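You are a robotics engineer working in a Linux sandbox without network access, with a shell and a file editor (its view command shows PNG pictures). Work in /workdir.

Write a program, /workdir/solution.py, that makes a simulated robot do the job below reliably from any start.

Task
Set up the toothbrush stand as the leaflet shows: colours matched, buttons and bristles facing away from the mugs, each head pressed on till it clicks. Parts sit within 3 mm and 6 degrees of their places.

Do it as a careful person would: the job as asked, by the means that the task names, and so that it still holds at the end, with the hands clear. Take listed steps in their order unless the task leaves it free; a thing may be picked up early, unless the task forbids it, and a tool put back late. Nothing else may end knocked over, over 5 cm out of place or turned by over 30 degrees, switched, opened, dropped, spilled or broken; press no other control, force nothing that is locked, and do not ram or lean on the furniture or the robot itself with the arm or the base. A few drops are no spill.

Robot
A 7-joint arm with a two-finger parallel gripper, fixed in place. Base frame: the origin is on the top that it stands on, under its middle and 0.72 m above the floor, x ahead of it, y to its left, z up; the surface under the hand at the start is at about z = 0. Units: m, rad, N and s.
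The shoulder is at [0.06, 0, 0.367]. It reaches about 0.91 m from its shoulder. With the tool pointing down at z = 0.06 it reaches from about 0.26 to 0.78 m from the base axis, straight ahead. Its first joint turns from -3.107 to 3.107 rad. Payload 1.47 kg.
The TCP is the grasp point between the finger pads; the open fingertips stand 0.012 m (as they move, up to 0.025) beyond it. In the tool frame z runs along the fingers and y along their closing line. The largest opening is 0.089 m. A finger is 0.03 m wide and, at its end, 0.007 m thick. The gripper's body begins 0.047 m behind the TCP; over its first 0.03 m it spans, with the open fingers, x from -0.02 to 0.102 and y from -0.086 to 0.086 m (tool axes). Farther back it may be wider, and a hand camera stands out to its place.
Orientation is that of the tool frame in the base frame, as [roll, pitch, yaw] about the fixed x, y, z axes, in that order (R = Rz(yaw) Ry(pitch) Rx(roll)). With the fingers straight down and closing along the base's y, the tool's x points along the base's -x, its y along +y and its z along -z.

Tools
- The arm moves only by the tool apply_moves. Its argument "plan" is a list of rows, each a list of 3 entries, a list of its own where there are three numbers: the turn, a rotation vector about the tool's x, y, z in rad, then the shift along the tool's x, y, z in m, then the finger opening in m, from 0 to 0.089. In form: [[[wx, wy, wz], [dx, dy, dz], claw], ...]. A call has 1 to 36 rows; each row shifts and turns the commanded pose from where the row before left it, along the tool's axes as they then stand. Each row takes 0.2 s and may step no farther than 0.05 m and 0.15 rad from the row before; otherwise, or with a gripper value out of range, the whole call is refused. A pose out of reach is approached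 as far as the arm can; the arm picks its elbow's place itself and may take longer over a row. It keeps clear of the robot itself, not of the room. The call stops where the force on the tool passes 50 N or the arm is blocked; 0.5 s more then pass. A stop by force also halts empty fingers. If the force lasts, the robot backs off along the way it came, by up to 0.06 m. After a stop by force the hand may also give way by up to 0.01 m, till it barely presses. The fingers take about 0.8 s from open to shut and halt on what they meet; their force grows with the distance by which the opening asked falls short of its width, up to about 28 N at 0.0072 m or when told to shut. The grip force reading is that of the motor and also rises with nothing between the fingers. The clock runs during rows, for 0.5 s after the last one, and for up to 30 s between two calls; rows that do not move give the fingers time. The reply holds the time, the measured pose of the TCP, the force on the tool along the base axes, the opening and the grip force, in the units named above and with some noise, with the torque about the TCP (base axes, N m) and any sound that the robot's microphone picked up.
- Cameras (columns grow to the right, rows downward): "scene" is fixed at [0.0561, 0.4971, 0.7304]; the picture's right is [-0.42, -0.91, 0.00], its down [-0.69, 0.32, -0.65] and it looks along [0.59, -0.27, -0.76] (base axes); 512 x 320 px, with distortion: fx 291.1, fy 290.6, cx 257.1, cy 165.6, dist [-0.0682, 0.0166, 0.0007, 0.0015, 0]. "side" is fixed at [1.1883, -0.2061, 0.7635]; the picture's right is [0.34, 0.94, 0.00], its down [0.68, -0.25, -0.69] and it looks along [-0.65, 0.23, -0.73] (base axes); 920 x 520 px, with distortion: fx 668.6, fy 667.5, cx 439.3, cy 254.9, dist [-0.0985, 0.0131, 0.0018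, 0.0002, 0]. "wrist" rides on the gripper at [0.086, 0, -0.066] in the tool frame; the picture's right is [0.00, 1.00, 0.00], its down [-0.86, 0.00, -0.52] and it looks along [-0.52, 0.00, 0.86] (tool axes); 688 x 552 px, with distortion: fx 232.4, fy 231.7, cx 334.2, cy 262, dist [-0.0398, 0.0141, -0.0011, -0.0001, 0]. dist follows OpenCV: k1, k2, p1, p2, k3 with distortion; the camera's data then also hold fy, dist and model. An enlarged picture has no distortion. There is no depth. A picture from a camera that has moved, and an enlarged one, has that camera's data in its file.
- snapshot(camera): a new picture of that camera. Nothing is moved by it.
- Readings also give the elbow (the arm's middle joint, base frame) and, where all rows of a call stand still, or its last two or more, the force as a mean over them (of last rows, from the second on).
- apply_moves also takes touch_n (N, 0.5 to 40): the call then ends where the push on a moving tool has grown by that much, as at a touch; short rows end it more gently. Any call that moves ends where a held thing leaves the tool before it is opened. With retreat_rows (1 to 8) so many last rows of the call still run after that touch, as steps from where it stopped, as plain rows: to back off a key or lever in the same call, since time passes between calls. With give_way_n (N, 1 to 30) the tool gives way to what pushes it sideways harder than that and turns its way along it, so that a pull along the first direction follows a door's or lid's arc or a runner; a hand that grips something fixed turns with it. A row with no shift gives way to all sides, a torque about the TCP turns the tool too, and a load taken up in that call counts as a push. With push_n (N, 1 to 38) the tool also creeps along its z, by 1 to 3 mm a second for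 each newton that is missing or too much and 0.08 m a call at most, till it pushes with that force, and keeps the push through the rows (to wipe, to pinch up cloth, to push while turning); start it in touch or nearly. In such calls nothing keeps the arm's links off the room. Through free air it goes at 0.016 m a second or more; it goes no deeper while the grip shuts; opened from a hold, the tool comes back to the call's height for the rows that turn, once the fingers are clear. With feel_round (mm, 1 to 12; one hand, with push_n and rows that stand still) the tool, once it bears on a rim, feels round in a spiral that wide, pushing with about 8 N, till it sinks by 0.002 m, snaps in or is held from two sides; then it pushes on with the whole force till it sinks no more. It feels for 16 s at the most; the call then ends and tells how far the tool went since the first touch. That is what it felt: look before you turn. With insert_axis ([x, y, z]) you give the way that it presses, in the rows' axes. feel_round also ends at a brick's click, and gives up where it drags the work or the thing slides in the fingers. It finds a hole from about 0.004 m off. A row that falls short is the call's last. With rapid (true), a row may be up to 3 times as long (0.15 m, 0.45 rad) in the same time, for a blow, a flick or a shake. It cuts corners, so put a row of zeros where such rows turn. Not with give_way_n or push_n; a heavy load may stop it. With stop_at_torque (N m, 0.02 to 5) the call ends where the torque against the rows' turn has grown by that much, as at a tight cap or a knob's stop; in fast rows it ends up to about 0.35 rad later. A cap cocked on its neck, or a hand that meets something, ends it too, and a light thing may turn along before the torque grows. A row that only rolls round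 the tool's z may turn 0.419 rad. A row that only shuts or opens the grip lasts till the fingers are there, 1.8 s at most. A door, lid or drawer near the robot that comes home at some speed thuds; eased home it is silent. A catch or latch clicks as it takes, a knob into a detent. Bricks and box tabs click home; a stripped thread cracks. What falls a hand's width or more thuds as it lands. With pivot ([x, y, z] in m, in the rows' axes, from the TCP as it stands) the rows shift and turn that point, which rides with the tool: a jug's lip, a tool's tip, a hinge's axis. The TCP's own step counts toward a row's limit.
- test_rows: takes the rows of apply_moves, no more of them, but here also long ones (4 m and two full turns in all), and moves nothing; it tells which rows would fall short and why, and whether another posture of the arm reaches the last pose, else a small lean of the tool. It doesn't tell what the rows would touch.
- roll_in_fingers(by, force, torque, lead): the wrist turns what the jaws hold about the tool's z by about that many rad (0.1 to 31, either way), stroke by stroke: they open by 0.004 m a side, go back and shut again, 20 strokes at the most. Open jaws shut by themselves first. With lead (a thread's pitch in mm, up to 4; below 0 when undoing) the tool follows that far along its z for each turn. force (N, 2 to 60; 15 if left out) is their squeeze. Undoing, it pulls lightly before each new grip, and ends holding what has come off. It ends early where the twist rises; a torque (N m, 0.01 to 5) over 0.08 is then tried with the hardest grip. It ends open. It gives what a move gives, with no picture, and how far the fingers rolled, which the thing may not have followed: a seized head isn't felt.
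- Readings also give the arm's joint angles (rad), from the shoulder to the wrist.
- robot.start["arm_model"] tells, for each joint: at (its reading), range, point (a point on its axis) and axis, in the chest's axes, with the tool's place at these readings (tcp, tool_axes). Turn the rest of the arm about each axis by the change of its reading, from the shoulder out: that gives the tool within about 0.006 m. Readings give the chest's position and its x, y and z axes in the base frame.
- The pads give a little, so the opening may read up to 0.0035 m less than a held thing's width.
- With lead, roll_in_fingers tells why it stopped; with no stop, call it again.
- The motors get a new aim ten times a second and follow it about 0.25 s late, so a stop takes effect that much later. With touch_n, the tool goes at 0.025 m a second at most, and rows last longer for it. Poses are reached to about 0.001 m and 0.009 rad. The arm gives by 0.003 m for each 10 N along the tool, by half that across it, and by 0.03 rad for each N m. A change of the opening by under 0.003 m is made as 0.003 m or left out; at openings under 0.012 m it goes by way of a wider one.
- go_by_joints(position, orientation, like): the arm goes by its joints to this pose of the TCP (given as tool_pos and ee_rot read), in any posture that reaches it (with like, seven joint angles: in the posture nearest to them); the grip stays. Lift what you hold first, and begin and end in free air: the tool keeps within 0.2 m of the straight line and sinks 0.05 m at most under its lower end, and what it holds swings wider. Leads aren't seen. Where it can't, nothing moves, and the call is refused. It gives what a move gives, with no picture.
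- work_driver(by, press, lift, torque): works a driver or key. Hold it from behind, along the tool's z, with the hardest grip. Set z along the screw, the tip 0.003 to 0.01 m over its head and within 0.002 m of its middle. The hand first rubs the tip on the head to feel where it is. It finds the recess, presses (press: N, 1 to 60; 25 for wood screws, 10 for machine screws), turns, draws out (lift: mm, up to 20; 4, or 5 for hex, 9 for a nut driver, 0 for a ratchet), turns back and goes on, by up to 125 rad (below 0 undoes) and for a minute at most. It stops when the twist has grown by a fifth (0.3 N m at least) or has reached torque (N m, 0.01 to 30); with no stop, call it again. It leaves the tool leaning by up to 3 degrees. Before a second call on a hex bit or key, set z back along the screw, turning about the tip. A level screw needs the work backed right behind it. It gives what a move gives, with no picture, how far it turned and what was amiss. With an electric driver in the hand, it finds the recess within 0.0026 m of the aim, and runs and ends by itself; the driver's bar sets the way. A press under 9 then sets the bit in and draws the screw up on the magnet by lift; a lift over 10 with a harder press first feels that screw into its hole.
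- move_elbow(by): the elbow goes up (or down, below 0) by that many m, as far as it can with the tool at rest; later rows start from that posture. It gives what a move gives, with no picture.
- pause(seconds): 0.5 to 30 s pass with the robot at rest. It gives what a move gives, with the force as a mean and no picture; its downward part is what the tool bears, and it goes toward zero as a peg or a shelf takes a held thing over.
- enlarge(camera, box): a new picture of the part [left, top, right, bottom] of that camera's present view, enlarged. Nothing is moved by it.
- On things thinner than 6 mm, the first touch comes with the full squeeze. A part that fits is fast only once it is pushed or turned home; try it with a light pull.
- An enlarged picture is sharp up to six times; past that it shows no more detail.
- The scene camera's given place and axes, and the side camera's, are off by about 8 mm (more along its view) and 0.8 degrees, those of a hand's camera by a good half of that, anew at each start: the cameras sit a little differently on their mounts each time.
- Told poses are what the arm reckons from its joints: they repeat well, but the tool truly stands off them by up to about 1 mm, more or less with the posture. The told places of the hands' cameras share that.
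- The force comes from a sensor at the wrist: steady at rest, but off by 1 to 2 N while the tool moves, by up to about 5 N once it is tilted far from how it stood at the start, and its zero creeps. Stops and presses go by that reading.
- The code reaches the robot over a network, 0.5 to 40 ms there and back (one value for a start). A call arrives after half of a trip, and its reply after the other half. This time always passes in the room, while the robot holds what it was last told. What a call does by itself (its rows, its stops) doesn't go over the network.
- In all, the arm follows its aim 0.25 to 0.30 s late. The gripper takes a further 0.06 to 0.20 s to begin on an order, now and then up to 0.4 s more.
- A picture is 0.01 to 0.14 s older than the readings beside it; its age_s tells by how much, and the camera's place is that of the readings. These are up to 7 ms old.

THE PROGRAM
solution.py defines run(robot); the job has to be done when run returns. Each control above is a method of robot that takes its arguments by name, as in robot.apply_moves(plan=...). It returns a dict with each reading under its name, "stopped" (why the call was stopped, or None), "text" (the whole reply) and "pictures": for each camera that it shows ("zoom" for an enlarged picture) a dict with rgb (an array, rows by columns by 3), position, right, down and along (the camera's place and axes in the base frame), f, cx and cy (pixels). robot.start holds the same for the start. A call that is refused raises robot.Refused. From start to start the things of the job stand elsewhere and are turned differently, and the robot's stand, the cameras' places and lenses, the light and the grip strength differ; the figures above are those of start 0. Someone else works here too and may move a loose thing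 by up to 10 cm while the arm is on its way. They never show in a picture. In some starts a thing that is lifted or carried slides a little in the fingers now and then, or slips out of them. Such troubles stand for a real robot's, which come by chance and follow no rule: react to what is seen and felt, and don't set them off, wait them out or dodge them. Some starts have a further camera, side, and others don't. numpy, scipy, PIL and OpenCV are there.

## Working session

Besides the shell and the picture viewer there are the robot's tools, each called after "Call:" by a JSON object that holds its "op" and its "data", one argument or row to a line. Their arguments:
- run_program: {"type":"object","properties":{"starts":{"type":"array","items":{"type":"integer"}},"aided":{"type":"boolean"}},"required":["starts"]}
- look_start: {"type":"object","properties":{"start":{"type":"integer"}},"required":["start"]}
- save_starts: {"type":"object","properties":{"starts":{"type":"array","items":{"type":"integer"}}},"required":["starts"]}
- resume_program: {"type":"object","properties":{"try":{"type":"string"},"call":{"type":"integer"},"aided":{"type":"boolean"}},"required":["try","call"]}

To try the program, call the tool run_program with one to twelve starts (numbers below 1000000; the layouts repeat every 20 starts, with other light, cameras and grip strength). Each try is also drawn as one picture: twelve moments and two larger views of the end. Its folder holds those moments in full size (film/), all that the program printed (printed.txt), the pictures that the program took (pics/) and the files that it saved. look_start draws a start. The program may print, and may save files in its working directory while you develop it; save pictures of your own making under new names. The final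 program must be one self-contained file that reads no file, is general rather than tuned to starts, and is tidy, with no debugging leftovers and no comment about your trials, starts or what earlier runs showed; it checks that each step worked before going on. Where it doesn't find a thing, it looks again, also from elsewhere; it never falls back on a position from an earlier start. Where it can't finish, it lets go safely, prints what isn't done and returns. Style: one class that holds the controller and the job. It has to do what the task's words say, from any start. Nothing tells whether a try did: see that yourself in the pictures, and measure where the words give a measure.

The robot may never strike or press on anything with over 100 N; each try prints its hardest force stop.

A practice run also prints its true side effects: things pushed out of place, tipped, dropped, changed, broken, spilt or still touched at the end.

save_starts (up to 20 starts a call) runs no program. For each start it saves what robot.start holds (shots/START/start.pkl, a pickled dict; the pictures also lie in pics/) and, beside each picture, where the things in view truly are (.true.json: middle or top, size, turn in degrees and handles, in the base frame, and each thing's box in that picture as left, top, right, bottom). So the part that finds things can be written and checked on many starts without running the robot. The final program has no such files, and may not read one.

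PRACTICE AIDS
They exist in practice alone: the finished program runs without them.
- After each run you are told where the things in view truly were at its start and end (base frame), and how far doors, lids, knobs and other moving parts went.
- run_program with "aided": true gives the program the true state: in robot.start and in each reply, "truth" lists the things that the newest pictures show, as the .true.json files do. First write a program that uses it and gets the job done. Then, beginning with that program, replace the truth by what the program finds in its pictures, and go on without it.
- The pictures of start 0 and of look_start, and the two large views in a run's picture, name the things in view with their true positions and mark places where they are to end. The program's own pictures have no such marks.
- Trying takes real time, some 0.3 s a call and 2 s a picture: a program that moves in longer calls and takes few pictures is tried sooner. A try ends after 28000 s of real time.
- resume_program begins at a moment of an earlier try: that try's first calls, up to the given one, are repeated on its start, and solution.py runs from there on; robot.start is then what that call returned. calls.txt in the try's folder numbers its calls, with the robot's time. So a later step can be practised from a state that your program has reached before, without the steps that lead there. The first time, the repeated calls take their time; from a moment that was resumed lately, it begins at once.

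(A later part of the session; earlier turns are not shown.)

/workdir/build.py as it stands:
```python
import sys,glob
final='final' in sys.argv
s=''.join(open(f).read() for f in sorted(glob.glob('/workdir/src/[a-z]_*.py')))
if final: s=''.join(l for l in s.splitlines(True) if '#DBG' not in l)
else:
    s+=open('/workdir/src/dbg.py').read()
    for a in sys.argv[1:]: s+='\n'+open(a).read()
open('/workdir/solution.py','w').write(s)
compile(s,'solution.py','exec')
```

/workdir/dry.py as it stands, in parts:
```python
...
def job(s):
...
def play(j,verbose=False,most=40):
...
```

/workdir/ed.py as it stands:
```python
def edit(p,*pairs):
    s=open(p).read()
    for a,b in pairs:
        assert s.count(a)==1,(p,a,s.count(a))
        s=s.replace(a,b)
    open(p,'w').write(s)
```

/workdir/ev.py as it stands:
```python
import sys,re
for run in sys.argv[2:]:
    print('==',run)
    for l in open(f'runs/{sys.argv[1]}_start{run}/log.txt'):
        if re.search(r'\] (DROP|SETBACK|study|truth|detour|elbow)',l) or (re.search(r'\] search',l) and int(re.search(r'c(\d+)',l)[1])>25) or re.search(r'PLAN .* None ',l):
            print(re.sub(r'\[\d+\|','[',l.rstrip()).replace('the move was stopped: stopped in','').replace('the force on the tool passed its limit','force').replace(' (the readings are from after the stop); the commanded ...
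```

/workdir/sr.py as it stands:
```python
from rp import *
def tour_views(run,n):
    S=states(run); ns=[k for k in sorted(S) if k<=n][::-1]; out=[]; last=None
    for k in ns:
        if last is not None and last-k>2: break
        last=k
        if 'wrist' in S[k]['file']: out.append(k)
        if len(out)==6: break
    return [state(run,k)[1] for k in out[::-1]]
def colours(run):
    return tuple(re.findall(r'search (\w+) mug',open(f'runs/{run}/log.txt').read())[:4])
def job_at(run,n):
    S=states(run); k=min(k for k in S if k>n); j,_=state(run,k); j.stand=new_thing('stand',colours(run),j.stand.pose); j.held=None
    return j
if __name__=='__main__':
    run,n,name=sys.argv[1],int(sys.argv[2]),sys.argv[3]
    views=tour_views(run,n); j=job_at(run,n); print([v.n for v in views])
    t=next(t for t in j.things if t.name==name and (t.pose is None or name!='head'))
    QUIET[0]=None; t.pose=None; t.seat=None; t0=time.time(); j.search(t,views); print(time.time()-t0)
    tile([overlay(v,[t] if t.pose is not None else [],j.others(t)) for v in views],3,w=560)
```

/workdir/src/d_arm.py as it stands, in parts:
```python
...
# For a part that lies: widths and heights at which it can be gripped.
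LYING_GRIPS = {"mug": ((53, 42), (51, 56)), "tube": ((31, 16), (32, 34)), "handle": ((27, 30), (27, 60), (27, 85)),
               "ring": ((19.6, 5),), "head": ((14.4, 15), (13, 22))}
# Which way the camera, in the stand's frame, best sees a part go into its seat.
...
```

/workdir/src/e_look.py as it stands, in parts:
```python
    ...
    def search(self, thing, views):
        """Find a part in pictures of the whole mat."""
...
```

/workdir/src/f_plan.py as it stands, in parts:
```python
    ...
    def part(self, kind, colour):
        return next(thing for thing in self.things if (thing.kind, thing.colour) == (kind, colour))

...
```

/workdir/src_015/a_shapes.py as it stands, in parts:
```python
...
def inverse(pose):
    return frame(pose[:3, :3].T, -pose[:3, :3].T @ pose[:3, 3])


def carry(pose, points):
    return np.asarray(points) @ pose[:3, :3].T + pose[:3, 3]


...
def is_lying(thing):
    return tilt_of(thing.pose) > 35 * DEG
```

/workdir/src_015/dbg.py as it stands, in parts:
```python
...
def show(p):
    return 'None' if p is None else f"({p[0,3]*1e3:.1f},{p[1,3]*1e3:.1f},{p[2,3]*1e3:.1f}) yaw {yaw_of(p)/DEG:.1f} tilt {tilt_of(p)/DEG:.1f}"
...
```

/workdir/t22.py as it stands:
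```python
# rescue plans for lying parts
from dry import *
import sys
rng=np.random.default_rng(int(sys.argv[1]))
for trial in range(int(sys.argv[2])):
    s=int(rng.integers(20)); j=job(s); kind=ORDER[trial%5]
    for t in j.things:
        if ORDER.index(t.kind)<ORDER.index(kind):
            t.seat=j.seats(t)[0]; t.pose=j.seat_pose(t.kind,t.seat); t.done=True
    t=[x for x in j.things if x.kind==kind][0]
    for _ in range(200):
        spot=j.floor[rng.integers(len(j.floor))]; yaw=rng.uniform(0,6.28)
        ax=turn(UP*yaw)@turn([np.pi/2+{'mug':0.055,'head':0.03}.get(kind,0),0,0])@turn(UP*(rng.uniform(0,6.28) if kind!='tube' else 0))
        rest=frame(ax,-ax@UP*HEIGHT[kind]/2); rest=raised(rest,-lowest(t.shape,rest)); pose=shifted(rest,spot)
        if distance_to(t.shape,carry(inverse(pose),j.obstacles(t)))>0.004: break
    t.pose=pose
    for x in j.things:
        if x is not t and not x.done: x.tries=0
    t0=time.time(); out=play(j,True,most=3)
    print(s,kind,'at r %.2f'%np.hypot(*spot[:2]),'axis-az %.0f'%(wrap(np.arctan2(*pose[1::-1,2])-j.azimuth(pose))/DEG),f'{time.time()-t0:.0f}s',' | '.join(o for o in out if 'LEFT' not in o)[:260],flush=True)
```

```bash
cd /workdir; cat > t25.py <<'E'
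from dry import *
from sr import job_at, tour_views
def real(run,n,s,name=None):
    j0=job(s); j=job_at(run,n)
    j0.stand,j0.surveyed,j0.things=j.stand,j.stand.pose,j.things
    st=j.stand.pose
    j0.clutter=carry(st,[(x,0.21+z*0.5,z-0.026) for x in np.arange(-0.26,0.2,0.012) for z in np.arange(0,0.29,0.012)])
    return j0
for run,n,s in (('015_start305',426,5),('015_start317',181,17),('015_start307',313,7)):
    j=real(run,n,s)
    if s==7: t=j.part('tube',None); j.search(t,tour_views(run,n))
    for t in j.things:
        if t.pose is not None and not t.seat and (is_lying(t) or t.pose[2,3]>0.012): print(t.name, show(inverse(j.stand.pose)@t.pose))
    t0=time.time(); print(run,' | '.join(play(j,True,most=4))[:400],time.time()-t0,flush=True)
E
(python3 t25.py > d1.txt 2>&1 & python3 t22.py 5 15 > d2.txt 2>&1; wait); cat d1.txt d2.txt | cut -c1-250
```

```text
green ring (63.2,-21.2,-0.9) yaw -135.4 tilt 0.3
015_start305 rip c0.8 l0.3 h225 8s top0.00 | hey c0.1 l-0.0 h60 22s top0.02 | heb c0.1 l-0.1 h105 17s top0.02 | hep c0.2 l-0.1 h60 14s top0.02 | !!LEFT [('green ring', [0.46, 0.11]), ('head', [0.64, 0.06])] 61.32693076133728
tube (111.4,-38.1,-2.0) yaw -52.7 tilt 97.8
015_start317 hab c0.1 l0.1 h90 50s top0.08 | hag c0.0 l-0.0 h80 46s top0.03 | hay c0.2 l0.1 h120 44s top0.03 | hap c0.3 l0.1 h50 45s top0.03 | !!LEFT [('blue ring', [0.53, 0.12]), ('pink ring', [0.6, 0.18]), ('green ring', [0.66, -0.05]), ('yellow ri
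tube (-313.2,91.0,1.3) yaw -49.8 tilt 103.2
015_start307 tu- ASIDE c2.1 l-1.1 h91 L pick -0.2 put -0.2 tilt 103 top0.00 | tu- ASIDE c1.3 l-1.1 h91 L pick 0.7 put -1.1 tilt 0 top0.04 | tuc c0.3 l-0.0 h180 top0.09 | hag c0.1 l0.1 h80 top0.03 | !!LEFT [('blue handle', [0.28, 0.04]), ('pink handle
13 mug at r 0.70 axis-az -30 20s mug c0.1 l-0.1 h105 9s top0.07 | mup c0.0 l-0.0 h345 top0.08 | mub ASIDE c1.1 l-1.4 h141 L pick 0.2 put 0.2 tilt 93 top0.00
8 tube at r 0.69 axis-az -16 8s tu- ASIDE c0.8 l-1.2 h90 L pick 0.4 put 0.4 tilt 90 top0.00 | tu- ASIDE c0.8 l-1.0 h90 L pick 0.6 put -1.0 tilt 0 top0.01 | tuc c0.3 l-0.0 h180 top0.09
16 handle at r 0.73 axis-az -65 9s hab ASIDE c2.7 l-1.4 h89 L pick 0.2 put 0.2 tilt 90 top0.07 | hab ASIDE c0.8 l-1.0 h89 L pick 0.6 put -1.0 tilt 0 top0.04 | hab c0.1 l-0.0 h90 top0.03
15 ring at r 0.55 axis-az 85 9s rib ASIDE c1.2 l-0.9 h286 L pick 0.7 put -0.2 tilt 40 top0.08 | rig c0.0 l-0.0 h180 top0.00 | riy c0.0 l-0.0 h15 top0.00
17 head at r 0.33 axis-az -163 23s he- ASIDE c2.4 l1.3 h149 11s L pick 0.2 put 0.2 tilt 92 top0.07 | he- ASIDE c1.5 l-0.9 h329 L pick 0.7 put -0.9 tilt 0 top0.01 | hey c1.2 l-0.1 h60 top0.02
13 mug at r 0.70 axis-az -42 20s mug c0.1 l-0.1 h105 9s top0.07 | mup c0.0 l-0.0 h345 top0.08 | mub ASIDE c1.2 l-1.4 h36 L pick 0.2 put 0.2 tilt 93 top0.00
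6 tube at r 0.44 axis-az -47 2s tu- ASIDE c1.5 l-1.0 h90 L pick 0.6 put -1.0 tilt 0 top0.01 | tuc c0.3 l-0.0 h180 top0.05 | hap c0.4 l0.3 h90 top0.14
0 handle at r 0.43 axis-az -157 11s hab ASIDE c1.5 l1.5 h144 8s L pick 0.1 put 0.1 tilt 90 top0.13 | hab ASIDE c0.9 l-1.0 h324 L pick 0.6 put -1.0 tilt 0 top0.00 | hay c0.1 l0.1 h100 top0.03
12 ring at r 0.53 axis-az 53 3s rib ASIDE c3.8 l0.5 h25 L pick -1.1 put -0.2 tilt 40 top0.09 | rip c0.0 l-0.0 h345 top0.00 | riy c0.0 l-0.0 h165 top0.00
7 head at r 0.64 axis-az 166 25s he- ASIDE c1.2 l1.5 h147 11s L pick -0.1 put -0.1 tilt 92 top0.01 | he- ASIDE c1.2 l-0.9 h327 L pick 0.7 put -0.9 tilt 0 top0.07 | hey c0.4 l-0.1 h60 10s top0.02
0 mug at r 0.46 axis-az 137 9s mub ASIDE c1.6 l1.4 h89 L pick 0.1 put 0.1 tilt 93 top0.03 | mub ASIDE c0.9 l0.9 h89 L pick -0.7 put 0.9 tilt 0 top0.03 | mub c0.0 l-0.0 h225 top0.04
1 tube at r 0.56 axis-az 59 2s tu- ASIDE c1.1 l-1.0 h90 L pick 0.6 put -1.0 tilt 0 top0.03 | tuc c0.3 l-0.0 h0 top0.05 | hag c0.1 l0.1 h80 top0.03
2 handle at r 0.65 axis-az -99 3s hab ASIDE c0.7 l-1.0 h276 L pick 0.6 put -1.0 tilt 0 top0.04 | hab c0.0 l-0.0 h90 top0.03 | hay c0.1 l0.1 h100 top0.03
5 ring at r 0.39 axis-az 12 15s rib ASIDE c1.3 l-0.9 h316 L pick 0.7 put -0.2 tilt 40 top0.00 | rib c0.0 l0.1 h270 top0.00 | riy c0.2 l0.1 h240 top0.00
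17 head at r 0.57 axis-az -92 14s he- ASIDE c1.4 l-0.9 h350 L pick 0.7 put -0.9 tilt 0 top0.01 | heg c1.2 l-0.1 h60 top0.02 | hey c0.1 l-0.0 h60 top0.02
```

```bash
cd /workdir; python3 - <<'E'
from ed import edit
edit('src/d_arm.py',('''LYING_GRIPS = {"mug": ((53, 42), (51, 56)), "tube": ((31, 16), (32, 34)), "handle": ((27, 30), (27, 60), (27, 85)),
               "ring": ((19.6, 5),), "head": ((14.4, 15), (13, 22))}''','''LYING_GRIPS = {"mug": ((53, 42), (51, 56)), "tube": ((31, 16), (32, 34), (35, 55)), "ring": ((19.6, 5),),
               "handle": ((27, 30), (27, 60), (27, 85), (25, 105)), "head": ((14.4, 15), (13, 22))}'''))
E
python3 build.py
```

```text
(no output)
```

Call:
{"op": "run_program", "data": {
  "starts": [411,413,414,415,416,417,419,404,418,403,402,412]
}}

```text
start 411: the program ran to its end; ended at 1055 s after 605 calls; force stops 0; side effects: none; picture: runs/016_start411/film.png
truly, at the start (base frame, m): blue tooth mug middle [0.615, -0.226, 0.044], turned 136.0 degrees; blue toothbrush handle middle [0.244, 0.145, 0.084], turned 140.0 degrees; blue marker ring middle [0.421, 0.214, 0.013], turned -66.0 degrees; pink tooth mug middle [0.552, -0.162, 0.044], turned 136.0 degrees; pink toothbrush handle middle [0.187, 0.202, 0.084], turned 152.0 degrees; pink marker ring middle [0.553, 0.085, 0.013], turned 129.0 degrees; green tooth mug middle [0.677, -0.184, 0.044], turned -44.0 degrees; green toothbrush handle middle [0.304, 0.205, 0.084], turned 149.0 degrees; green marker ring middle [0.607, 0.144, 0.013], turned 158.0 degrees; yellow tooth mug middle [0.619, -0.095, 0.044], turned 133.0 degrees; yellow toothbrush handle middle [0.247, 0.262, 0.084], turned 118.0 degrees; yellow marker ring middle [0.467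, 0.143, 0.013], turned 64.0 degrees; stand-up toothpaste middle [0.298, 0.032, 0.068], turned 143.0 degrees; brush head middle [0.764, -0.069, 0.046], turned 156.0 degrees; brush head middle [0.723, -0.027, 0.046], turned 121.0 degrees; brush head middle [0.68, 0.016, 0.046], turned 149.0 degrees
truly, at the end (base frame, m): blue tooth mug middle [0.515, -0.071, 0.062], turned -164.0 degrees; blue toothbrush handle middle [0.561, -0.027, 0.101], turned 135.0 degrees; blue marker ring middle [0.561, -0.027, 0.153], turned -67.0 degrees; pink tooth mug middle [0.465, -0.023, 0.062], turned 151.0 degrees; pink toothbrush handle middle [0.512, 0.023, 0.101], turned 135.0 degrees; pink marker ring middle [0.512, 0.024, 0.153], turned 114.0 degrees; green tooth mug middle [0.416, 0.026, 0.062], turned -28.0 degrees; green toothbrush handle middle [0.462, 0.073, 0.101], turned 135.0 degrees; green marker ring middle [0.461, 0.073, 0.153], turned 138.0 degrees; yellow tooth mug middle [0.367, 0.077, 0.062], turned 134.0 degrees; yellow toothbrush handle middle [0.413, 0.123, 0.101], turned 135.0 degrees; yellow marker ring middle [0.413, 0.122, 0.153], turned 64.0 degrees; stand-up toothpaste middle [0.33, 0.122, 0.086], turned -46.0 degrees; brush head middle [0.602, 0.002, 0.014], turned -135.0 degrees; brush head middle [0.463, 0.075, 0.196], turned 134.0 degrees; brush head middle [0.563, -0.025, 0.196], turned 134.0 degrees
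the head did not stay in its place
the head did not stay in its place
Not done: head

start 413: the program ran to its end; ended at 953 s after 576 calls; force stops 0; side effects: none; picture: runs/016_start413/film.png
truly, at the start (base frame, m): blue tooth mug middle [0.595, -0.408, 0.044], turned -10.0 degrees; blue toothbrush handle middle [0.244, 0.004, 0.084], turned 140.0 degrees; blue marker ring middle [0.689, -0.084, 0.013], turned 143.0 degrees; pink tooth mug middle [0.552, -0.304, 0.044], turned 136.0 degrees; pink toothbrush handle middle [0.187, 0.06, 0.084], turned 152.0 degrees; pink marker ring middle [0.617, -0.037, 0.013], turned 176.0 degrees; green tooth mug middle [0.71, -0.284, 0.044], turned 28.0 degrees; green toothbrush handle middle [0.304, 0.064, 0.084], turned 149.0 degrees; green marker ring middle [0.515, -0.029, 0.013], turned -79.0 degrees; yellow tooth mug middle [0.632, -0.229, 0.044], turned -112.0 degrees; yellow toothbrush handle middle [0.247, 0.12, 0.084], turned 118.0 degrees; yellow marker ring middle [0.648, -0.015, 0.013], turned -129.0 degrees; stand-up toothpaste middle [0.335, -0.139, 0.068], turned 51.0 degrees; brush head middle [0.765, -0.21, 0.046], turned 156.0 degrees; brush head middle [0.723, -0.168, 0.046], turned 121.0 degrees; brush head middle [0.68, -0.125, 0.046], turned 149.0 degrees
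truly, at the end (base frame, m): blue tooth mug middle [0.515, -0.213, 0.062], turned 5.0 degrees; blue toothbrush handle middle [0.561, -0.168, 0.101], turned 134.0 degrees; blue marker ring middle [0.56, -0.168, 0.153], turned 146.0 degrees; pink tooth mug middle [0.465, -0.163, 0.062], turned 166.0 degrees; pink toothbrush handle middle [0.511, -0.117, 0.101], turned 135.0 degrees; pink marker ring middle [0.511, -0.117, 0.153], turned -128.0 degrees; green tooth mug middle [0.749, -0.374, 0.027], turned 95.0 degrees; green toothbrush handle middle [0.462, -0.069, 0.101], turned 134.0 degrees; green marker ring middle [0.462, -0.069, 0.153], turned -83.0 degrees; yellow tooth mug middle [0.366, -0.065, 0.062], turned -172.0 degrees; yellow toothbrush handle middle [0.413, -0.02, 0.101], turned 135.0 degrees; yellow marker ring middle [0.413, -0.02, 0.153], turned -130.0 degrees; stand-up toothpaste middle [0.331, -0.019, 0.086], turned 135.0 degrees; brush head middle [0.562, -0.166, 0.196], turned 134.0 degrees; brush head middle [0.414, -0.019, 0.196], turned 132.0 degrees; brush head middle [0.463, -0.068, 0.196], turned 137.0 degrees
the green mug slipped out of the fingers
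Not done: green mug

start 414: the program ran to its end; ended at 1317 s after 597 calls; force stops 2, the hardest at 76 N; side effects: none; picture: runs/016_start414/film.png
truly, at the start (base frame, m): blue tooth mug middle [0.655, -0.283, 0.044], turned 165.0 degrees; blue toothbrush handle middle [0.244, 0.074, 0.084], turned 140.0 degrees; blue marker ring middle [0.584, 0.023, 0.013], turned 128.0 degrees; pink tooth mug middle [0.552, -0.233, 0.044], turned 135.0 degrees; pink toothbrush handle middle [0.187, 0.131, 0.084], turned 152.0 degrees; pink marker ring middle [0.483, 0.21, 0.013], turned 11.0 degrees; green tooth mug middle [0.715, -0.213, 0.044], turned -99.0 degrees; green toothbrush handle middle [0.304, 0.134, 0.084], turned 149.0 degrees; green marker ring middle [0.584, 0.083, 0.013], turned 29.0 degrees; yellow tooth mug middle [0.619, -0.166, 0.044], turned 133.0 degrees; yellow toothbrush handle middle [0.247, 0.191, 0.084], turned 118.0 degrees; yellow marker ring middle [0.424, 0.132, 0.013], turned -52.0 degrees; stand-up toothpaste middle [0.445, 0.268, 0.068], turned -42.0 degrees; brush head middle [0.764, -0.14, 0.046], turned 156.0 degrees; brush head middle [0.723, -0.098, 0.046], turned 121.0 degrees; brush head middle [0.68, -0.055, 0.046], turned 149.0 degrees
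truly, at the end (base frame, m): blue tooth mug middle [0.514, -0.143, 0.062], turned -179.0 degrees; blue toothbrush handle middle [0.562, -0.097, 0.102], turned 135.0 degrees; blue marker ring middle [0.562, -0.096, 0.153], turned 67.0 degrees; pink tooth mug middle [0.466, -0.094, 0.062], turned -120.0 degrees; pink toothbrush handle middle [0.511, -0.048, 0.102], turned 135.0 degrees; pink marker ring middle [0.511, -0.048, 0.153], turned -20.0 degrees; green tooth mug middle [0.416, -0.043, 0.062], turned -24.0 degrees; green toothbrush handle middle [0.462, 0.002, 0.102], turned 134.0 degrees; green marker ring middle [0.462, 0.002, 0.153], turned -29.0 degrees; yellow tooth mug middle [0.365, 0.005, 0.062], turned -163.0 degrees; yellow toothbrush handle middle [0.412, 0.052, 0.102], turned 134.0 degrees; yellow marker ring middle [0.412, 0.052, 0.153], turned -47.0 degrees; stand-up toothpaste middle [0.33, 0.052, 0.086], turned -45.0 degrees; brush head middle [0.764, -0.14, 0.046], turned 156.0 degrees; brush head middle [0.723, -0.098, 0.046], turned 121.0 degrees; brush head middle [0.68, -0.055, 0.046], turned 149.0 degrees
the pink mug slipped out of the fingers
the tube did not stay in its place
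the tube is not where it was
no clear way for the hand
the move was stopped: stopped in row 3: the force on the tool passed its limit at 57 N (the readings are from after the stop); the commanded pose is now the measured one
Not done: tube, head, head, head, head

start 415: the program ran to its end; ended at 969 s after 587 calls; force stops 1, the hardest at 50 N; side effects: none; picture: runs/016_start415/film.png
truly, at the start (base frame, m): blue tooth mug middle [0.649, -0.43, 0.044], turned 174.0 degrees; blue toothbrush handle middle [0.279, -0.032, 0.084], turned 140.0 degrees; blue marker ring middle [0.525, -0.044, 0.013], turned 55.0 degrees; pink tooth mug middle [0.587, -0.339, 0.044], turned 136.0 degrees; pink toothbrush handle middle [0.223, 0.025, 0.084], turned 152.0 degrees; pink marker ring middle [0.638, -0.104, 0.013], turned -104.0 degrees; green tooth mug middle [0.748, -0.096, 0.044], turned 129.0 degrees; green toothbrush handle middle [0.339, 0.028, 0.084], turned 149.0 degrees; green marker ring middle [0.654, -0.056, 0.013], turned 84.0 degrees; yellow tooth mug middle [0.654, -0.272, 0.044], turned 133.0 degrees; yellow toothbrush handle middle [0.283, 0.085, 0.084], turned 118.0 degrees; yellow marker ring middle [0.619, 0.006, 0.013], turned -138.0 degrees; stand-up toothpaste middle [0.574, 0.089, 0.068], turned 115.0 degrees; brush head middle [0.8, -0.245, 0.046], turned 156.0 degrees; brush head middle [0.758, -0.204, 0.046], turned 121.0 degrees; brush head middle [0.715, -0.161, 0.046], turned 149.0 degrees
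truly, at the end (base frame, m): blue tooth mug middle [0.55, -0.248, 0.062], turned 129.0 degrees; blue toothbrush handle middle [0.596, -0.202, 0.101], turned 96.0 degrees; blue marker ring middle [0.596, -0.202, 0.153], turned -1.0 degrees; pink tooth mug middle [0.501, -0.199, 0.062], turned 150.0 degrees; pink toothbrush handle middle [0.547, -0.154, 0.101], turned 135.0 degrees; pink marker ring middle [0.547, -0.154, 0.153], turned -40.0 degrees; green tooth mug middle [0.451, -0.149, 0.062], turned -171.0 degrees; green toothbrush handle middle [0.498, -0.103, 0.101], turned 135.0 degrees; green marker ring middle [0.498, -0.103, 0.153], turned 65.0 degrees; yellow tooth mug middle [0.401, -0.1, 0.062], turned 132.0 degrees; yellow toothbrush handle middle [0.448, -0.054, 0.101], turned 136.0 degrees; yellow marker ring middle [0.447, -0.054, 0.153], turned -93.0 degrees; stand-up toothpaste middle [0.365, -0.054, 0.086], turned 134.0 degrees; brush head middle [0.598, -0.201, 0.196], turned 138.0 degrees; brush head middle [0.449, -0.053, 0.196], turned 134.0 degrees; brush head middle [0.499, -0.102, 0.196], turned 136.0 degrees
The stand is set up.

start 416: the program ran to its end; ended at 843 s after 517 calls; force stops 0; side effects: none; picture: runs/016_start416/film.png
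truly, at the start (base frame, m): blue tooth mug middle [0.71, -0.305, 0.044], turned -104.0 degrees; blue toothbrush handle middle [0.315, 0.074, 0.084], turned 140.0 degrees; blue marker ring middle [0.506, 0.166, 0.013], turned -160.0 degrees; pink tooth mug middle [0.622, -0.233, 0.044], turned 136.0 degrees; pink toothbrush handle middle [0.258, 0.131, 0.084], turned 152.0 degrees; pink marker ring middle [0.801, -0.029, 0.013], turned 24.0 degrees; green tooth mug middle [0.789, -0.193, 0.044], turned 154.0 degrees; green toothbrush handle middle [0.375, 0.135, 0.084], turned 149.0 degrees; green marker ring middle [0.66, 0.121, 0.013], turned -5.0 degrees; yellow tooth mug middle [0.689, -0.166, 0.044], turned 133.0 degrees; yellow toothbrush handle middle [0.318, 0.191, 0.084], turned 118.0 degrees; yellow marker ring middle [0.6, 0.153, 0.013], turned 18.0 degrees; stand-up toothpaste middle [0.452, 0.211, 0.068], turned 49.0 degrees; brush head middle [0.835, -0.139, 0.046], turned 156.0 degrees; brush head middle [0.794, -0.098, 0.046], turned 121.0 degrees; brush head middle [0.751, -0.055, 0.046], turned 149.0 degrees
truly, at the end (base frame, m): blue tooth mug middle [0.585, -0.142, 0.062], turned -90.0 degrees; blue toothbrush handle middle [0.631, -0.097, 0.102], turned 135.0 degrees; blue marker ring middle [0.631, -0.097, 0.153], turned -133.0 degrees; pink tooth mug middle [0.537, -0.092, 0.062], turned 150.0 degrees; pink toothbrush handle middle [0.582, -0.048, 0.102], turned 135.0 degrees; pink marker ring middle [0.582, -0.048, 0.153], turned 22.0 degrees; green tooth mug middle [0.486, -0.043, 0.062], turned 94.0 degrees; green toothbrush handle middle [0.532, 0.003, 0.102], turned 135.0 degrees; green marker ring middle [0.532, 0.002, 0.153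], turned -38.0 degrees; yellow tooth mug middle [0.437, 0.006, 0.062], turned 148.0 degrees; yellow toothbrush handle middle [0.483, 0.053, 0.102], turned 135.0 degrees; yellow marker ring middle [0.483, 0.052, 0.153], turned 4.0 degrees; stand-up toothpaste middle [0.401, 0.052, 0.086], turned 135.0 degrees; brush head middle [0.633, -0.096, 0.196], turned 135.0 degrees; brush head middle [0.484, 0.054, 0.196], turned 133.0 degrees; brush head middle [0.534, 0.004, 0.196], turned 137.0 degrees
The stand is set up.

start 417: the program ran to its end; ended at 890 s after 538 calls; force stops 1, the hardest at 50 N; side effects: none; picture: runs/016_start417/film.png
truly, at the start (base frame, m): blue tooth mug middle [0.686, -0.297, 0.044], turned 136.0 degrees; blue toothbrush handle middle [0.315, 0.074, 0.084], turned 140.0 degrees; blue marker ring middle [0.515, 0.11, 0.013], turned -18.0 degrees; pink tooth mug middle [0.711, -0.144, 0.044], turned -43.0 degrees; pink toothbrush handle middle [0.258, 0.131, 0.084], turned 152.0 degrees; pink marker ring middle [0.596, 0.176, 0.013], turned -21.0 degrees; green tooth mug middle [0.809, -0.193, 0.044], turned 134.0 degrees; green toothbrush handle middle [0.375, 0.135, 0.084], turned 149.0 degrees; green marker ring middle [0.664, -0.05, 0.013], turned 32.0 degrees; yellow tooth mug middle [0.67, 0.077, 0.044], turned 49.0 degrees; yellow toothbrush handle middle [0.318, 0.191, 0.084], turned 118.0 degrees; yellow marker ring middle [0.545, 0.077, 0.013], turned -92.0 degrees; stand-up toothpaste middle [0.443, 0.271, 0.068], turned 49.0 degrees; brush head middle [0.835, -0.139, 0.046], turned 156.0 degrees; brush head middle [0.794, -0.098, 0.046], turned 121.0 degrees; brush head middle [0.751, -0.055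, 0.046], turned 149.0 degrees
truly, at the end (base frame, m): blue tooth mug middle [0.586, -0.143, 0.062], turned 151.0 degrees; blue toothbrush handle middle [0.631, -0.096, 0.101], turned 135.0 degrees; blue marker ring middle [0.631, -0.097, 0.153], turned -32.0 degrees; pink tooth mug middle [0.537, -0.094, 0.062], turned -43.0 degrees; pink toothbrush handle middle [0.582, -0.047, 0.101], turned 135.0 degrees; pink marker ring middle [0.582, -0.046, 0.153], turned 24.0 degrees; green tooth mug middle [0.487, -0.043, 0.062], turned 44.0 degrees; green toothbrush handle middle [0.533, 0.002, 0.101], turned 133.0 degrees; green marker ring middle [0.533, 0.002, 0.153], turned 33.0 degrees; yellow tooth mug middle [0.437, 0.006, 0.062], turned 49.0 degrees; yellow toothbrush handle middle [0.484, 0.051, 0.101], turned 135.0 degrees; yellow marker ring middle [0.483, 0.051, 0.153], turned -96.0 degrees; stand-up toothpaste middle [0.401, 0.052, 0.086], turned 135.0 degrees; brush head middle [0.633, -0.095, 0.196], turned 136.0 degrees; brush head middle [0.485, 0.052, 0.196], turned 134.0 degrees; brush head middle [0.584, -0.045, 0.196], turned 136.0 degrees
The stand is set up.

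start 419: the program ran to its end; ended at 880 s after 539 calls; force stops 0; side effects: none; picture: runs/016_start419/film.png
truly, at the start (base frame, m): blue tooth mug middle [0.626, -0.28, 0.044], turned -39.0 degrees; blue toothbrush handle middle [0.244, 0.074, 0.084], turned 140.0 degrees; blue marker ring middle [0.492, 0.091, 0.013], turned 101.0 degrees; pink tooth mug middle [0.552, -0.233, 0.044], turned 136.0 degrees; pink toothbrush handle middle [0.187, 0.131, 0.084], turned 152.0 degrees; pink marker ring middle [0.67, 0.03, 0.013], turned -97.0 degrees; green tooth mug middle [0.682, -0.23, 0.044], turned 129.0 degrees; green toothbrush handle middle [0.304, 0.134, 0.084], turned 149.0 degrees; green marker ring middle [0.59, 0.12, 0.013], turned -116.0 degrees; yellow tooth mug middle [0.619, -0.166, 0.044], turned 133.0 degrees; yellow toothbrush handle middle [0.247, 0.191, 0.084], turned 118.0 degrees; yellow marker ring middle [0.594, -0.039, 0.013], turned -67.0 degrees; stand-up toothpaste middle [0.499, 0.232, 0.068], turned -116.0 degrees; brush head middle [0.765, -0.139, 0.046], turned 156.0 degrees; brush head middle [0.723, -0.098, 0.046], turned 121.0 degrees; brush head middle [0.68, -0.055, 0.046], turned 149.0 degrees
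truly, at the end (base frame, m): blue tooth mug middle [0.515, -0.143, 0.062], turned -24.0 degrees; blue toothbrush handle middle [0.56, -0.097, 0.102], turned 135.0 degrees; blue marker ring middle [0.56, -0.096, 0.153], turned 101.0 degrees; pink tooth mug middle [0.466, -0.093, 0.062], turned 162.0 degrees; pink toothbrush handle middle [0.512, -0.048, 0.102], turned 135.0 degrees; pink marker ring middle [0.512, -0.048, 0.153], turned -112.0 degrees; green tooth mug middle [0.416, -0.043, 0.062], turned 144.0 degrees; green toothbrush handle middle [0.462, 0.002, 0.102], turned 135.0 degrees; green marker ring middle [0.462, 0.002, 0.153], turned 168.0 degrees; yellow tooth mug middle [0.367, 0.006, 0.062], turned -166.0 degrees; yellow toothbrush handle middle [0.413, 0.052, 0.102], turned 135.0 degrees; yellow marker ring middle [0.412, 0.052, 0.153], turned -67.0 degrees; stand-up toothpaste middle [0.33, 0.052, 0.086], turned -44.0 degrees; brush head middle [0.562, -0.095, 0.196], turned 134.0 degrees; brush head middle [0.414, 0.053, 0.196], turned 134.0 degrees; brush head middle [0.463, 0.004, 0.196], turned 136.0 degrees
the pink mug slipped out of the fingers
The stand is set up.

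start 404: the program ran to its end; ended at 814 s after 501 calls; force stops 1, the hardest at 50 N; side effects: none; picture: runs/016_start404/film.png
truly, at the start (base frame, m): blue tooth mug middle [0.651, -0.262, 0.044], turned 136.0 degrees; blue toothbrush handle middle [0.279, 0.11, 0.084], turned 140.0 degrees; blue marker ring middle [0.567, 0.209, 0.013], turned -115.0 degrees; pink tooth mug middle [0.587, -0.198, 0.044], turned 135.0 degrees; pink toothbrush handle middle [0.223, 0.166, 0.084], turned 152.0 degrees; pink marker ring middle [0.696, -0.076, 0.013], turned 11.0 degrees; green tooth mug middle [0.709, -0.212, 0.044], turned -132.0 degrees; green toothbrush handle middle [0.339, 0.17, 0.084], turned 149.0 degrees; green marker ring middle [0.47, 0.174, 0.013], turned -144.0 degrees; yellow tooth mug middle [0.654, -0.131, 0.044], turned 133.0 degrees; yellow toothbrush handle middle [0.283, 0.226, 0.084], turned 118.0 degrees; yellow marker ring middle [0.754, -0.003, 0.013], turned -93.0 degrees; stand-up toothpaste middle [0.431, 0.359, 0.068], turned -73.0 degrees; brush head middle [0.8, -0.104, 0.046], turned 156.0 degrees; brush head middle [0.758, -0.063, 0.046], turned 121.0 degrees; brush head middle [0.715, -0.02, 0.046], turned 149.0 degrees
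truly, at the end (base frame, m): blue tooth mug middle [0.55, -0.107, 0.062], turned -164.0 degrees; blue toothbrush handle middle [0.597, -0.062, 0.101], turned 135.0 degrees; blue marker ring middle [0.597, -0.061, 0.153], turned -172.0 degrees; pink tooth mug middle [0.5, -0.058, 0.062], turned 151.0 degrees; pink toothbrush handle middle [0.547, -0.011, 0.101], turned 135.0 degrees; pink marker ring middle [0.547, -0.012, 0.153], turned 20.0 degrees; green tooth mug middle [0.451, -0.008, 0.062], turned -100.0 degrees; green toothbrush handle middle [0.498, 0.038, 0.101], turned 135.0 degrees; green marker ring middle [0.498, 0.038, 0.153], turned -161.0 degrees; yellow tooth mug middle [0.402, 0.042, 0.062], turned 168.0 degrees; yellow toothbrush handle middle [0.447, 0.087, 0.101], turned 135.0 degrees; yellow marker ring middle [0.448, 0.087, 0.153], turned -99.0 degrees; stand-up toothpaste middle [0.365, 0.087, 0.086], turned -46.0 degrees; brush head middle [0.598, -0.061, 0.196], turned 134.0 degrees; brush head middle [0.449, 0.088, 0.196], turned 134.0 degrees; brush head middle [0.499, 0.039, 0.196], turned 139.0 degrees
The stand is set up.

start 418: the program ran to its end; ended at 1039 s after 631 calls; force stops 0; side effects: none; picture: runs/016_start418/film.png
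truly, at the start (base frame, m): blue tooth mug middle [0.717, 0.088, 0.044], turned 90.0 degrees; blue toothbrush handle middle [0.27, 0.125, 0.084], turned -175.0 degrees; blue marker ring middle [0.54, 0.335, 0.013], turned -106.0 degrees; pink tooth mug middle [0.546, 0.394, 0.044], turned 82.0 degrees; pink toothbrush handle middle [0.19, 0.125, 0.084], turned -163.0 degrees; pink marker ring middle [0.443, 0.287, 0.013], turned -88.0 degrees; green tooth mug middle [0.726, 0.41, 0.044], turned -54.0 degrees; green toothbrush handle middle [0.27, 0.21, 0.084], turned -166.0 degrees; green marker ring middle [0.492, 0.286, 0.013], turned 162.0 degrees; yellow tooth mug middle [0.738, 0.225, 0.044], turned -39.0 degrees; yellow toothbrush handle middle [0.19, 0.21, 0.084], turned 163.0 degrees; yellow marker ring middle [0.629, 0.295, 0.013], turned -51.0 degrees; stand-up toothpaste middle [0.278, 0.316, 0.068], turned 56.0 degrees; brush head middle [0.789, 0.342, 0.046], turned -159.0 degrees; brush head middle [0.73, 0.342, 0.046], turned 166.0 degrees; brush head middle [0.67, 0.342, 0.046], turned -166.0 degrees
truly, at the end (base frame, m): blue tooth mug middle [0.615, 0.162, 0.062], turned 105.0 degrees; blue toothbrush handle middle [0.614, 0.228, 0.102], turned -180.0 degrees; blue marker ring middle [0.614, 0.228, 0.153], turned -150.0 degrees; pink tooth mug middle [0.545, 0.163, 0.062], turned -8.0 degrees; pink toothbrush handle middle [0.545, 0.227, 0.102], turned 179.0 degrees; pink marker ring middle [0.545, 0.228, 0.153], turned -93.0 degrees; green tooth mug middle [0.475, 0.164, 0.062], turned 35.0 degrees; green toothbrush handle middle [0.475, 0.228, 0.102], turned 178.0 degrees; green marker ring middle [0.475, 0.228, 0.153], turned 161.0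 degrees; yellow tooth mug middle [0.404, 0.162, 0.062], turned 62.0 degrees; yellow toothbrush handle middle [0.405, 0.227, 0.102], turned -180.0 degrees; yellow marker ring middle [0.405, 0.227, 0.153], turned -52.0 degrees; stand-up toothpaste middle [0.346, 0.169, 0.086], turned 0.0 degrees; brush head middle [0.614, 0.23, 0.196], turned -180.0 degrees; brush head middle [0.405, 0.229, 0.196], turned 178.0 degrees; brush head middle [0.545, 0.229, 0.196], turned -176.0 degrees
the tube does not go in
the blue ring is not where it was
The stand is set up.

start 403: the program ran to its end; ended at 720 s after 416 calls; force stops 1, the hardest at 50 N; side effects: none; picture: runs/016_start403/film.png
truly, at the start (base frame, m): blue tooth mug middle [0.195, -0.703, 0.044], turned -55.0 degrees; blue toothbrush handle middle [0.225, -0.17, 0.084], turned 95.0 degrees; blue marker ring middle [0.42, -0.267, 0.013], turned -158.0 degrees; pink tooth mug middle [0.225, -0.605, 0.044], turned 90.0 degrees; pink toothbrush handle middle [0.225, -0.09, 0.084], turned 107.0 degrees; pink marker ring middle [0.383, -0.447, 0.013], turned 45.0 degrees; green tooth mug middle [0.339, -0.717, 0.044], turned 180.0 degrees; green toothbrush handle middle [0.31, -0.17, 0.084], turned 104.0 degrees; green marker ring middle [0.487, -0.405, 0.013], turned 162.0 degrees; yellow tooth mug middle [0.312, -0.627, 0.044], turned 61.0 degrees; yellow toothbrush handle middle [0.31, -0.09, 0.084], turned 73.0 degrees; yellow marker ring middle [0.499, -0.283, 0.013], turned -100.0 degrees; stand-up toothpaste middle [0.495, -0.212, 0.068], turned -4.0 degrees; brush head middle [0.442, -0.689, 0.046], turned 111.0 degrees; brush head middle [0.442, -0.631, 0.046], turned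 76.0 degrees; brush head middle [0.442, -0.57, 0.046], turned 104.0 degrees
truly, at the end (base frame, m): blue tooth mug middle [0.263, -0.515, 0.062], turned -40.0 degrees; blue toothbrush handle middle [0.328, -0.515, 0.101], turned 90.0 degrees; blue marker ring middle [0.328, -0.515, 0.153], turned -174.0 degrees; pink tooth mug middle [0.263, -0.446, 0.062], turned 120.0 degrees; pink toothbrush handle middle [0.327, -0.446, 0.101], turned 90.0 degrees; pink marker ring middle [0.327, -0.446, 0.153], turned 43.0 degrees; green tooth mug middle [0.264, -0.375, 0.062], turned 135.0 degrees; green toothbrush handle middle [0.328, -0.374, 0.101], turned 90.0 degrees; green marker ring middle [0.328, -0.375, 0.153], turned 162.0 degrees; yellow tooth mug middle [0.262, -0.305, 0.062], turned 16.0 degrees; yellow toothbrush handle middle [0.328, -0.305, 0.101], turned 89.0 degrees; yellow marker ring middle [0.328, -0.305, 0.153], turned 6.0 degrees; stand-up toothpaste middle [0.27, -0.247, 0.086], turned 90.0 degrees; brush head middle [0.441, -0.689, 0.046], turned 111.0 degrees; brush head middle [0.192, -0.417, 0.016], turned 146.0 degrees; brush head middle [0.442, -0.57, 0.046], turned 104.0 degrees
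the head did not stay in its place
the head is not where it was
the move was stopped: stopped in row 8: the force on the tool passed its limit at 50 N (the readings are from after the stop); the commanded pose is now the measured one
the move was stopped: stopped in row 4: the arm was blocked (forearm on something outside); the commanded pose is now the measured one
the move was stopped: stopped in row 4: the arm was blocked (forearm on something outside); the commanded pose is now the measured one
the move was stopped: stopped in row 4: the arm was blocked (forearm on something outside); the commanded pose is now the measured one
the move was stopped: stopped in row 4: the arm was blocked (forearm on something outside); the commanded pose is now the measured one
Stopping: too many setbacks in a row
Not done: head, head, head, head

start 402: the program ran to its end; ended at 828 s after 517 calls; force stops 1, the hardest at 50 N; side effects: none; picture: runs/016_start402/film.png
truly, at the start (base frame, m): blue tooth mug middle [0.237, -0.618, 0.044], turned 34.0 degrees; blue toothbrush handle middle [0.225, -0.07, 0.084], turned 95.0 degrees; blue marker ring middle [0.469, -0.2, 0.013], turned 63.0 degrees; pink tooth mug middle [0.456, -0.351, 0.044], turned -106.0 degrees; pink toothbrush handle middle [0.225, 0.01, 0.084], turned 107.0 degrees; pink marker ring middle [0.402, -0.452, 0.013], turned -168.0 degrees; green tooth mug middle [0.352, -0.601, 0.044], turned -24.0 degrees; green toothbrush handle middle [0.31, -0.07, 0.084], turned 104.0 degrees; green marker ring middle [0.481, -0.143, 0.013], turned -148.0 degrees; yellow tooth mug middle [0.32, -0.505, 0.044], turned 88.0 degrees; yellow toothbrush handle middle [0.31, 0.01, 0.084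], turned 73.0 degrees; yellow marker ring middle [0.493, -0.284, 0.013], turned -104.0 degrees; stand-up toothpaste middle [0.382, -0.067, 0.068], turned -84.0 degrees; brush head middle [0.442, -0.589, 0.046], turned 111.0 degrees; brush head middle [0.442, -0.531, 0.046], turned 76.0 degrees; brush head middle [0.442, -0.47, 0.046], turned 104.0 degrees
truly, at the end (base frame, m): blue tooth mug middle [0.263, -0.416, 0.062], turned 49.0 degrees; blue toothbrush handle middle [0.329, -0.416, 0.101], turned 89.0 degrees; blue marker ring middle [0.329, -0.416, 0.153], turned 57.0 degrees; pink tooth mug middle [0.264, -0.345, 0.062], turned -76.0 degrees; pink toothbrush handle middle [0.328, -0.346, 0.101], turned 89.0 degrees; pink marker ring middle [0.328, -0.346, 0.153], turned -163.0 degrees; green tooth mug middle [0.263, -0.275, 0.062], turned -41.0 degrees; green toothbrush handle middle [0.327, -0.275, 0.101], turned 89.0 degrees; green marker ring middle [0.327, -0.276, 0.153], turned -162.0 degrees; yellow tooth mug middle [0.263, -0.204, 0.062], turned 105.0 degrees; yellow toothbrush handle middle [0.329, -0.206, 0.101], turned 89.0 degrees; yellow marker ring middle [0.328, -0.206, 0.153], turned -105.0 degrees; stand-up toothpaste middle [0.27, -0.147, 0.086], turned -90.0 degrees; brush head middle [0.331, -0.416, 0.196], turned 91.0 degrees; brush head middle [0.33, -0.206, 0.196], turned 87.0 degrees; brush head middle [0.329, -0.275, 0.196], turned 93.0 degrees
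the yellow mug is not where it was
The stand is set up.

start 412: the program ran to its end; ended at 852 s after 530 calls; force stops 0; side effects: none; picture: runs/016_start412/film.png
truly, at the start (base frame, m): blue tooth mug middle [0.661, -0.313, 0.044], turned 117.0 degrees; blue toothbrush handle middle [0.315, 0.074, 0.084], turned 140.0 degrees; blue marker ring middle [0.668, 0.017, 0.013], turned 146.0 degrees; pink tooth mug middle [0.622, -0.233, 0.044], turned 136.0 degrees; pink toothbrush handle middle [0.258, 0.131, 0.084], turned 152.0 degrees; pink marker ring middle [0.653, 0.103, 0.013], turned -116.0 degrees; green tooth mug middle [0.803, -0.22, 0.044], turned -50.0 degrees; green toothbrush handle middle [0.375, 0.135, 0.084], turned 149.0 degrees; green marker ring middle [0.738, 0.026, 0.013], turned -171.0 degrees; yellow tooth mug middle [0.739, -0.156, 0.044], turned 117.0 degrees; yellow toothbrush handle middle [0.318, 0.191, 0.084], turned 118.0 degrees; yellow marker ring middle [0.583, 0.188, 0.013], turned 40.0 degrees; stand-up toothpaste middle [0.507, 0.296, 0.068], turned 19.0 degrees; brush head middle [0.835, -0.139, 0.046], turned 156.0 degrees; brush head middle [0.794, -0.098, 0.046], turned 121.0 degrees; brush head middle [0.751, -0.055, 0.046], turned 149.0 degrees
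truly, at the end (base frame, m): blue tooth mug middle [0.586, -0.142, 0.062], turned 131.0 degrees; blue toothbrush handle middle [0.632, -0.097, 0.101], turned 135.0 degrees; blue marker ring middle [0.632, -0.097, 0.153], turned 88.0 degrees; pink tooth mug middle [0.536, -0.093, 0.062], turned -179.0 degrees; pink toothbrush handle middle [0.582, -0.047, 0.101], turned 135.0 degrees; pink marker ring middle [0.582, -0.048, 0.153], turned -178.0 degrees; green tooth mug middle [0.486, -0.043, 0.062], turned -110.0 degrees; green toothbrush handle middle [0.533, 0.002, 0.101], turned 135.0 degrees; green marker ring middle [0.533, 0.002, 0.153], turned -170.0 degrees; yellow tooth mug middle [0.438, 0.006, 0.062], turned 57.0 degrees; yellow toothbrush handle middle [0.483, 0.052, 0.101], turned 135.0 degrees; yellow marker ring middle [0.482, 0.052, 0.153], turned -21.0 degrees; stand-up toothpaste middle [0.401, 0.052, 0.086], turned 135.0 degrees; brush head middle [0.633, -0.095, 0.196], turned 136.0 degrees; brush head middle [0.484, 0.053, 0.196], turned 135.0 degrees; brush head middle [0.534, 0.003, 0.196], turned 137.0 degrees
The stand is set up.
```

```bash
cd /workdir; python3 ev.py 016 411 413 414 415 419 418 403 | cut -c1-140; python3 - <<'E'
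import re,glob,numpy as np
for d in sorted(glob.glob('runs/016_start*')):
    for l in open(d+'/log.txt'):
        if '] PLAN' in l: k=0
        m=re.match(r'\[(\d+)\|c(\d+)\] load (?:\w+ )?(mug|tube|handle|ring|head) ([\d.]+) ([\d.]+) .*change d\[(.*?)\] r\[(.*?)\]',l)
        if m:
            k+=1; dd=np.array(eval(m[6])); r=np.array(eval(m[7]))
            if np.linalg.norm(dd)>3.5 or float(m[5])<0.85: print(d[-3:],m[2],m[3],'load#',k,m[4],m[5],dd,r)
E
```

```text
== 411
[c331] SETBACK the head did not stay in its place
[c348] search head None 1.38 (488.4,277.2,14.0) yaw -93.6 tilt 90.6
[c356] study head 1.54 (488.7,276.3,16.1) yaw -91.4 tilt 91.6 lowest 0.007731714398302966
[c356] PLAN head None 4.8 lean -1.1 heading 168 (590.0,140.0,8.0) yaw -76.4 tilt 0.0
[c514] SETBACK the head did not stay in its place
[c531] search head None 1.53 (635.2,-20.8,15.1) yaw -50.1 tilt 91.2
[c539] study head 1.65 (634.4,-22.0,15.9) yaw -50.6 tilt 91.9 lowest 0.007140068259778818
== 413
[c52] SETBACK the green mug slipped out of the fingers
[c70] search green mug None 0.75 None
[c106] search green mug None 0.75 None
[c142] search green mug None 0.75 None
[c180] search green mug None 0.75 None
[c574] search green mug None 0.75 None
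== 414
[c35] search pink handle None 0.75 None
[c35] search head None 0.75 None
[c35] search head None 0.75 None
[c35] search head None 0.75 None
[c71] search pink handle None 1.27 (188.3,129.6,8.0) yaw 151.2 tilt 0.0
[c71] search head None 0.75 None
[c71] search head None 0.75 None
[c71] search head None 0.75 None
[c71] search head None 0.75 None
[c81] SETBACK the pink mug slipped out of the fingers
[c99] search pink mug None 0.92 (498.1,-89.3,41.7) yaw -5.6 tilt 120.5
[c107] study pink mug 0.73 (495.9,-90.1,33.4) yaw -0.3 tilt 126.8 lowest -0.028084370101668005
[c107] search head None 0.82 (680.4,-55.7,8.0) yaw 148.3 tilt 0.0
[c107] search head None 0.75 None
[c107] search head None 0.75 None
[c107] search head None 0.75 None
[c143] search head None 0.82 (680.3,-55.4,8.0) yaw 148.8 tilt 0.0
[c143] search head None 0.9 (637.6,-13.2,8.0) yaw 118.8 tilt 0.0
[c143] search head None 0.75 None
[c143] search head None 0.75 None
[c185] SETBACK the tube did not stay in its place
[c203] search tube cup 0.75 (330.0,51.3,25.6) yaw 134.5 tilt 0.5
[c203] search head None 1.05 (603.6,-434.9,6.8) yaw 1.8 tilt 82.9
[c212] study head 0.35 (600.2,-432.4,4.9) yaw 20.9 tilt 88.1 lowest -0.005091501236292649
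[c212] search head None 0.75 (603.6,-434.9,6.8) yaw 1.8 tilt 82.9
[c221] study head 0.3 (600.7,-433.6,-2.0) yaw 19.1 tilt 75.0 lowest -0.008810169285082077
[c221] search head None 0.75 None
[c221] search head None 0.75 None
[c225] SETBACK the tube is not where it was
[c243] search tube None 0.75 None
[c243] search head None 0.75 None
[c243] search head None 0.75 None
[c243] search head None 0.75 None
[c243] search head None 0.75 None
[c280] search tube None 0.75 None
[c280] search head None 0.75 None
[c280] search head None 0.75 None
[c280] search head None 0.75 None
[c280] search head None 0.75 None
[c317] search tube None 0.75 None
[c317] search head None 0.75 None
[c317] search head None 0.75 None
[c317] search head None 0.75 None
[c317] search head None 0.75 None
[c466] search pink mug None 1.49 (571.0,-212.9,36.7) yaw 26.2 tilt 93.3
[c474] study pink mug 1.9 (569.7,-213.3,36.5) yaw 25.9 tilt 93.2 lowest 0.008162971333301124
[c474] search tube None 0.75 None
[c474] search head None 0.75 None
[c474] search head None 0.75 None
[c474] search head None 0.75 None
[c474] search head None 0.75 None
[c474] PLAN pink mug None 0.9 lean -1.2 heading 134 (557.5,-250.3,36.4) yaw 70.9 tilt 93.2
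[c493] PLAN pink mug None 0.9 lean -1.1 heading 134 (680.0,-130.0,8.0) yaw 116.0 tilt 0.0
[c504] elbow 0.05032294754737021
[c512] detour
[c512] SETBACK no clear way for the hand
[c570] SETBACK  row 3: force at 57 N
[c587] search tube None 0.75 None
[c587] search head None 0.75 None
[c587] search head None 0.75 None
[c587] search head None 0.75 None
[c587] search head None 0.75 None
== 415
== 419
[c52] SETBACK the pink mug slipped out of the fingers
[c70] search pink mug None 1.8 (550.0,-233.1,8.0) yaw -0.0 tilt 0.0
== 418
[c160] SETBACK the tube does not go in
[c181] search tube None 1.72 (394.8,333.3,8.0) yaw 14.3 tilt 0.0
[c288] elbow 0.05023246214383659
[c294] SETBACK the blue ring is not where it was
[c311] search blue ring None 1.96 (581.7,368.6,8.0) yaw -0.0 tilt 0.0
== 403
[c358] SETBACK the head did not stay in its place
[c375] search head None 0.75 None
[c404] SETBACK the head is not where it was
[c406] SETBACK  row 8: force at 50 N
[c408] SETBACK  row 4: the arm was blocked (forearm on something outside); the commanded pose is now the measured one
[c410] SETBACK  row 4: the arm was blocked (forearm on something outside); the commanded pose is now the measured one
[c412] SETBACK  row 4: the arm was blocked (forearm on something outside); the commanded pose is now the measured one
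[c414] SETBACK  row 4: the arm was blocked (forearm on something outside); the commanded pose is now the measured one
402 52 mug load# 2 1.17 1.67 [ 1.6 -0.4 13.1] [0.1 0.6 0. ]
404 94 mug load# 1 0.49 1.71 [ 0.4  0.9 21.4] [ 0.1 -0.2  0. ]
414 46 mug load# 2 0.63 0.63 [0. 0. 0.] [-0. -0. -0.]
414 49 mug load# 3 0.56 0.56 [0. 0. 0.] [0. 0. 0.]
414 116 mug load# 1 0.72 0.72 [-0.  -1.4  0.4] [ 0.8  0.1 -0. ]
414 157 mug load# 3 0.71 0.91 [-3.4 -1.4 10.5] [ 0.6 -4.1 -0. ]
414 179 tube load# 3 0.76 0.76 [ 0.4 -0.2  0.1] [ 0.1 -0.1  0. ]
415 412 head load# 3 1.41 1.41 [-3.  -0.3  3.7] [ 0.5  1.6 -0.6]
415 525 head load# 1 0.78 0.78 [-0.9  0.3  1.2] [0.6 1.3 0.1]
415 527 head load# 2 0.77 0.77 [-0.1  0.   0.5] [0.  1.7 0.1]
415 530 head load# 3 0.76 0.76 [-0.7  0.2  0.7] [-0.1 -0.4  0.1]
416 292 ring load# 3 0.57 0.57 [0. 0. 0.] [-0. -0. -0.]
416 460 head load# 1 0.81 0.81 [-0.9 -0.3  0.8] [-0.6  1.3 -0. ]
418 503 head load# 1 0.81 0.81 [-1.3 -0.7  0.6] [0.1 1.5 0.3]
418 508 head load# 3 0.82 0.82 [-0.5  0.1 -0.5] [-0.1 -0.4  0.2]
418 512 head load# 4 0.84 0.84 [ 0.1 -0.   0.3] [-0.1  0.   0.2]
419 170 handle load# 3 1.69 1.69 [0.2 0.3 4.2] [-0.1  0.  -1.1]
```

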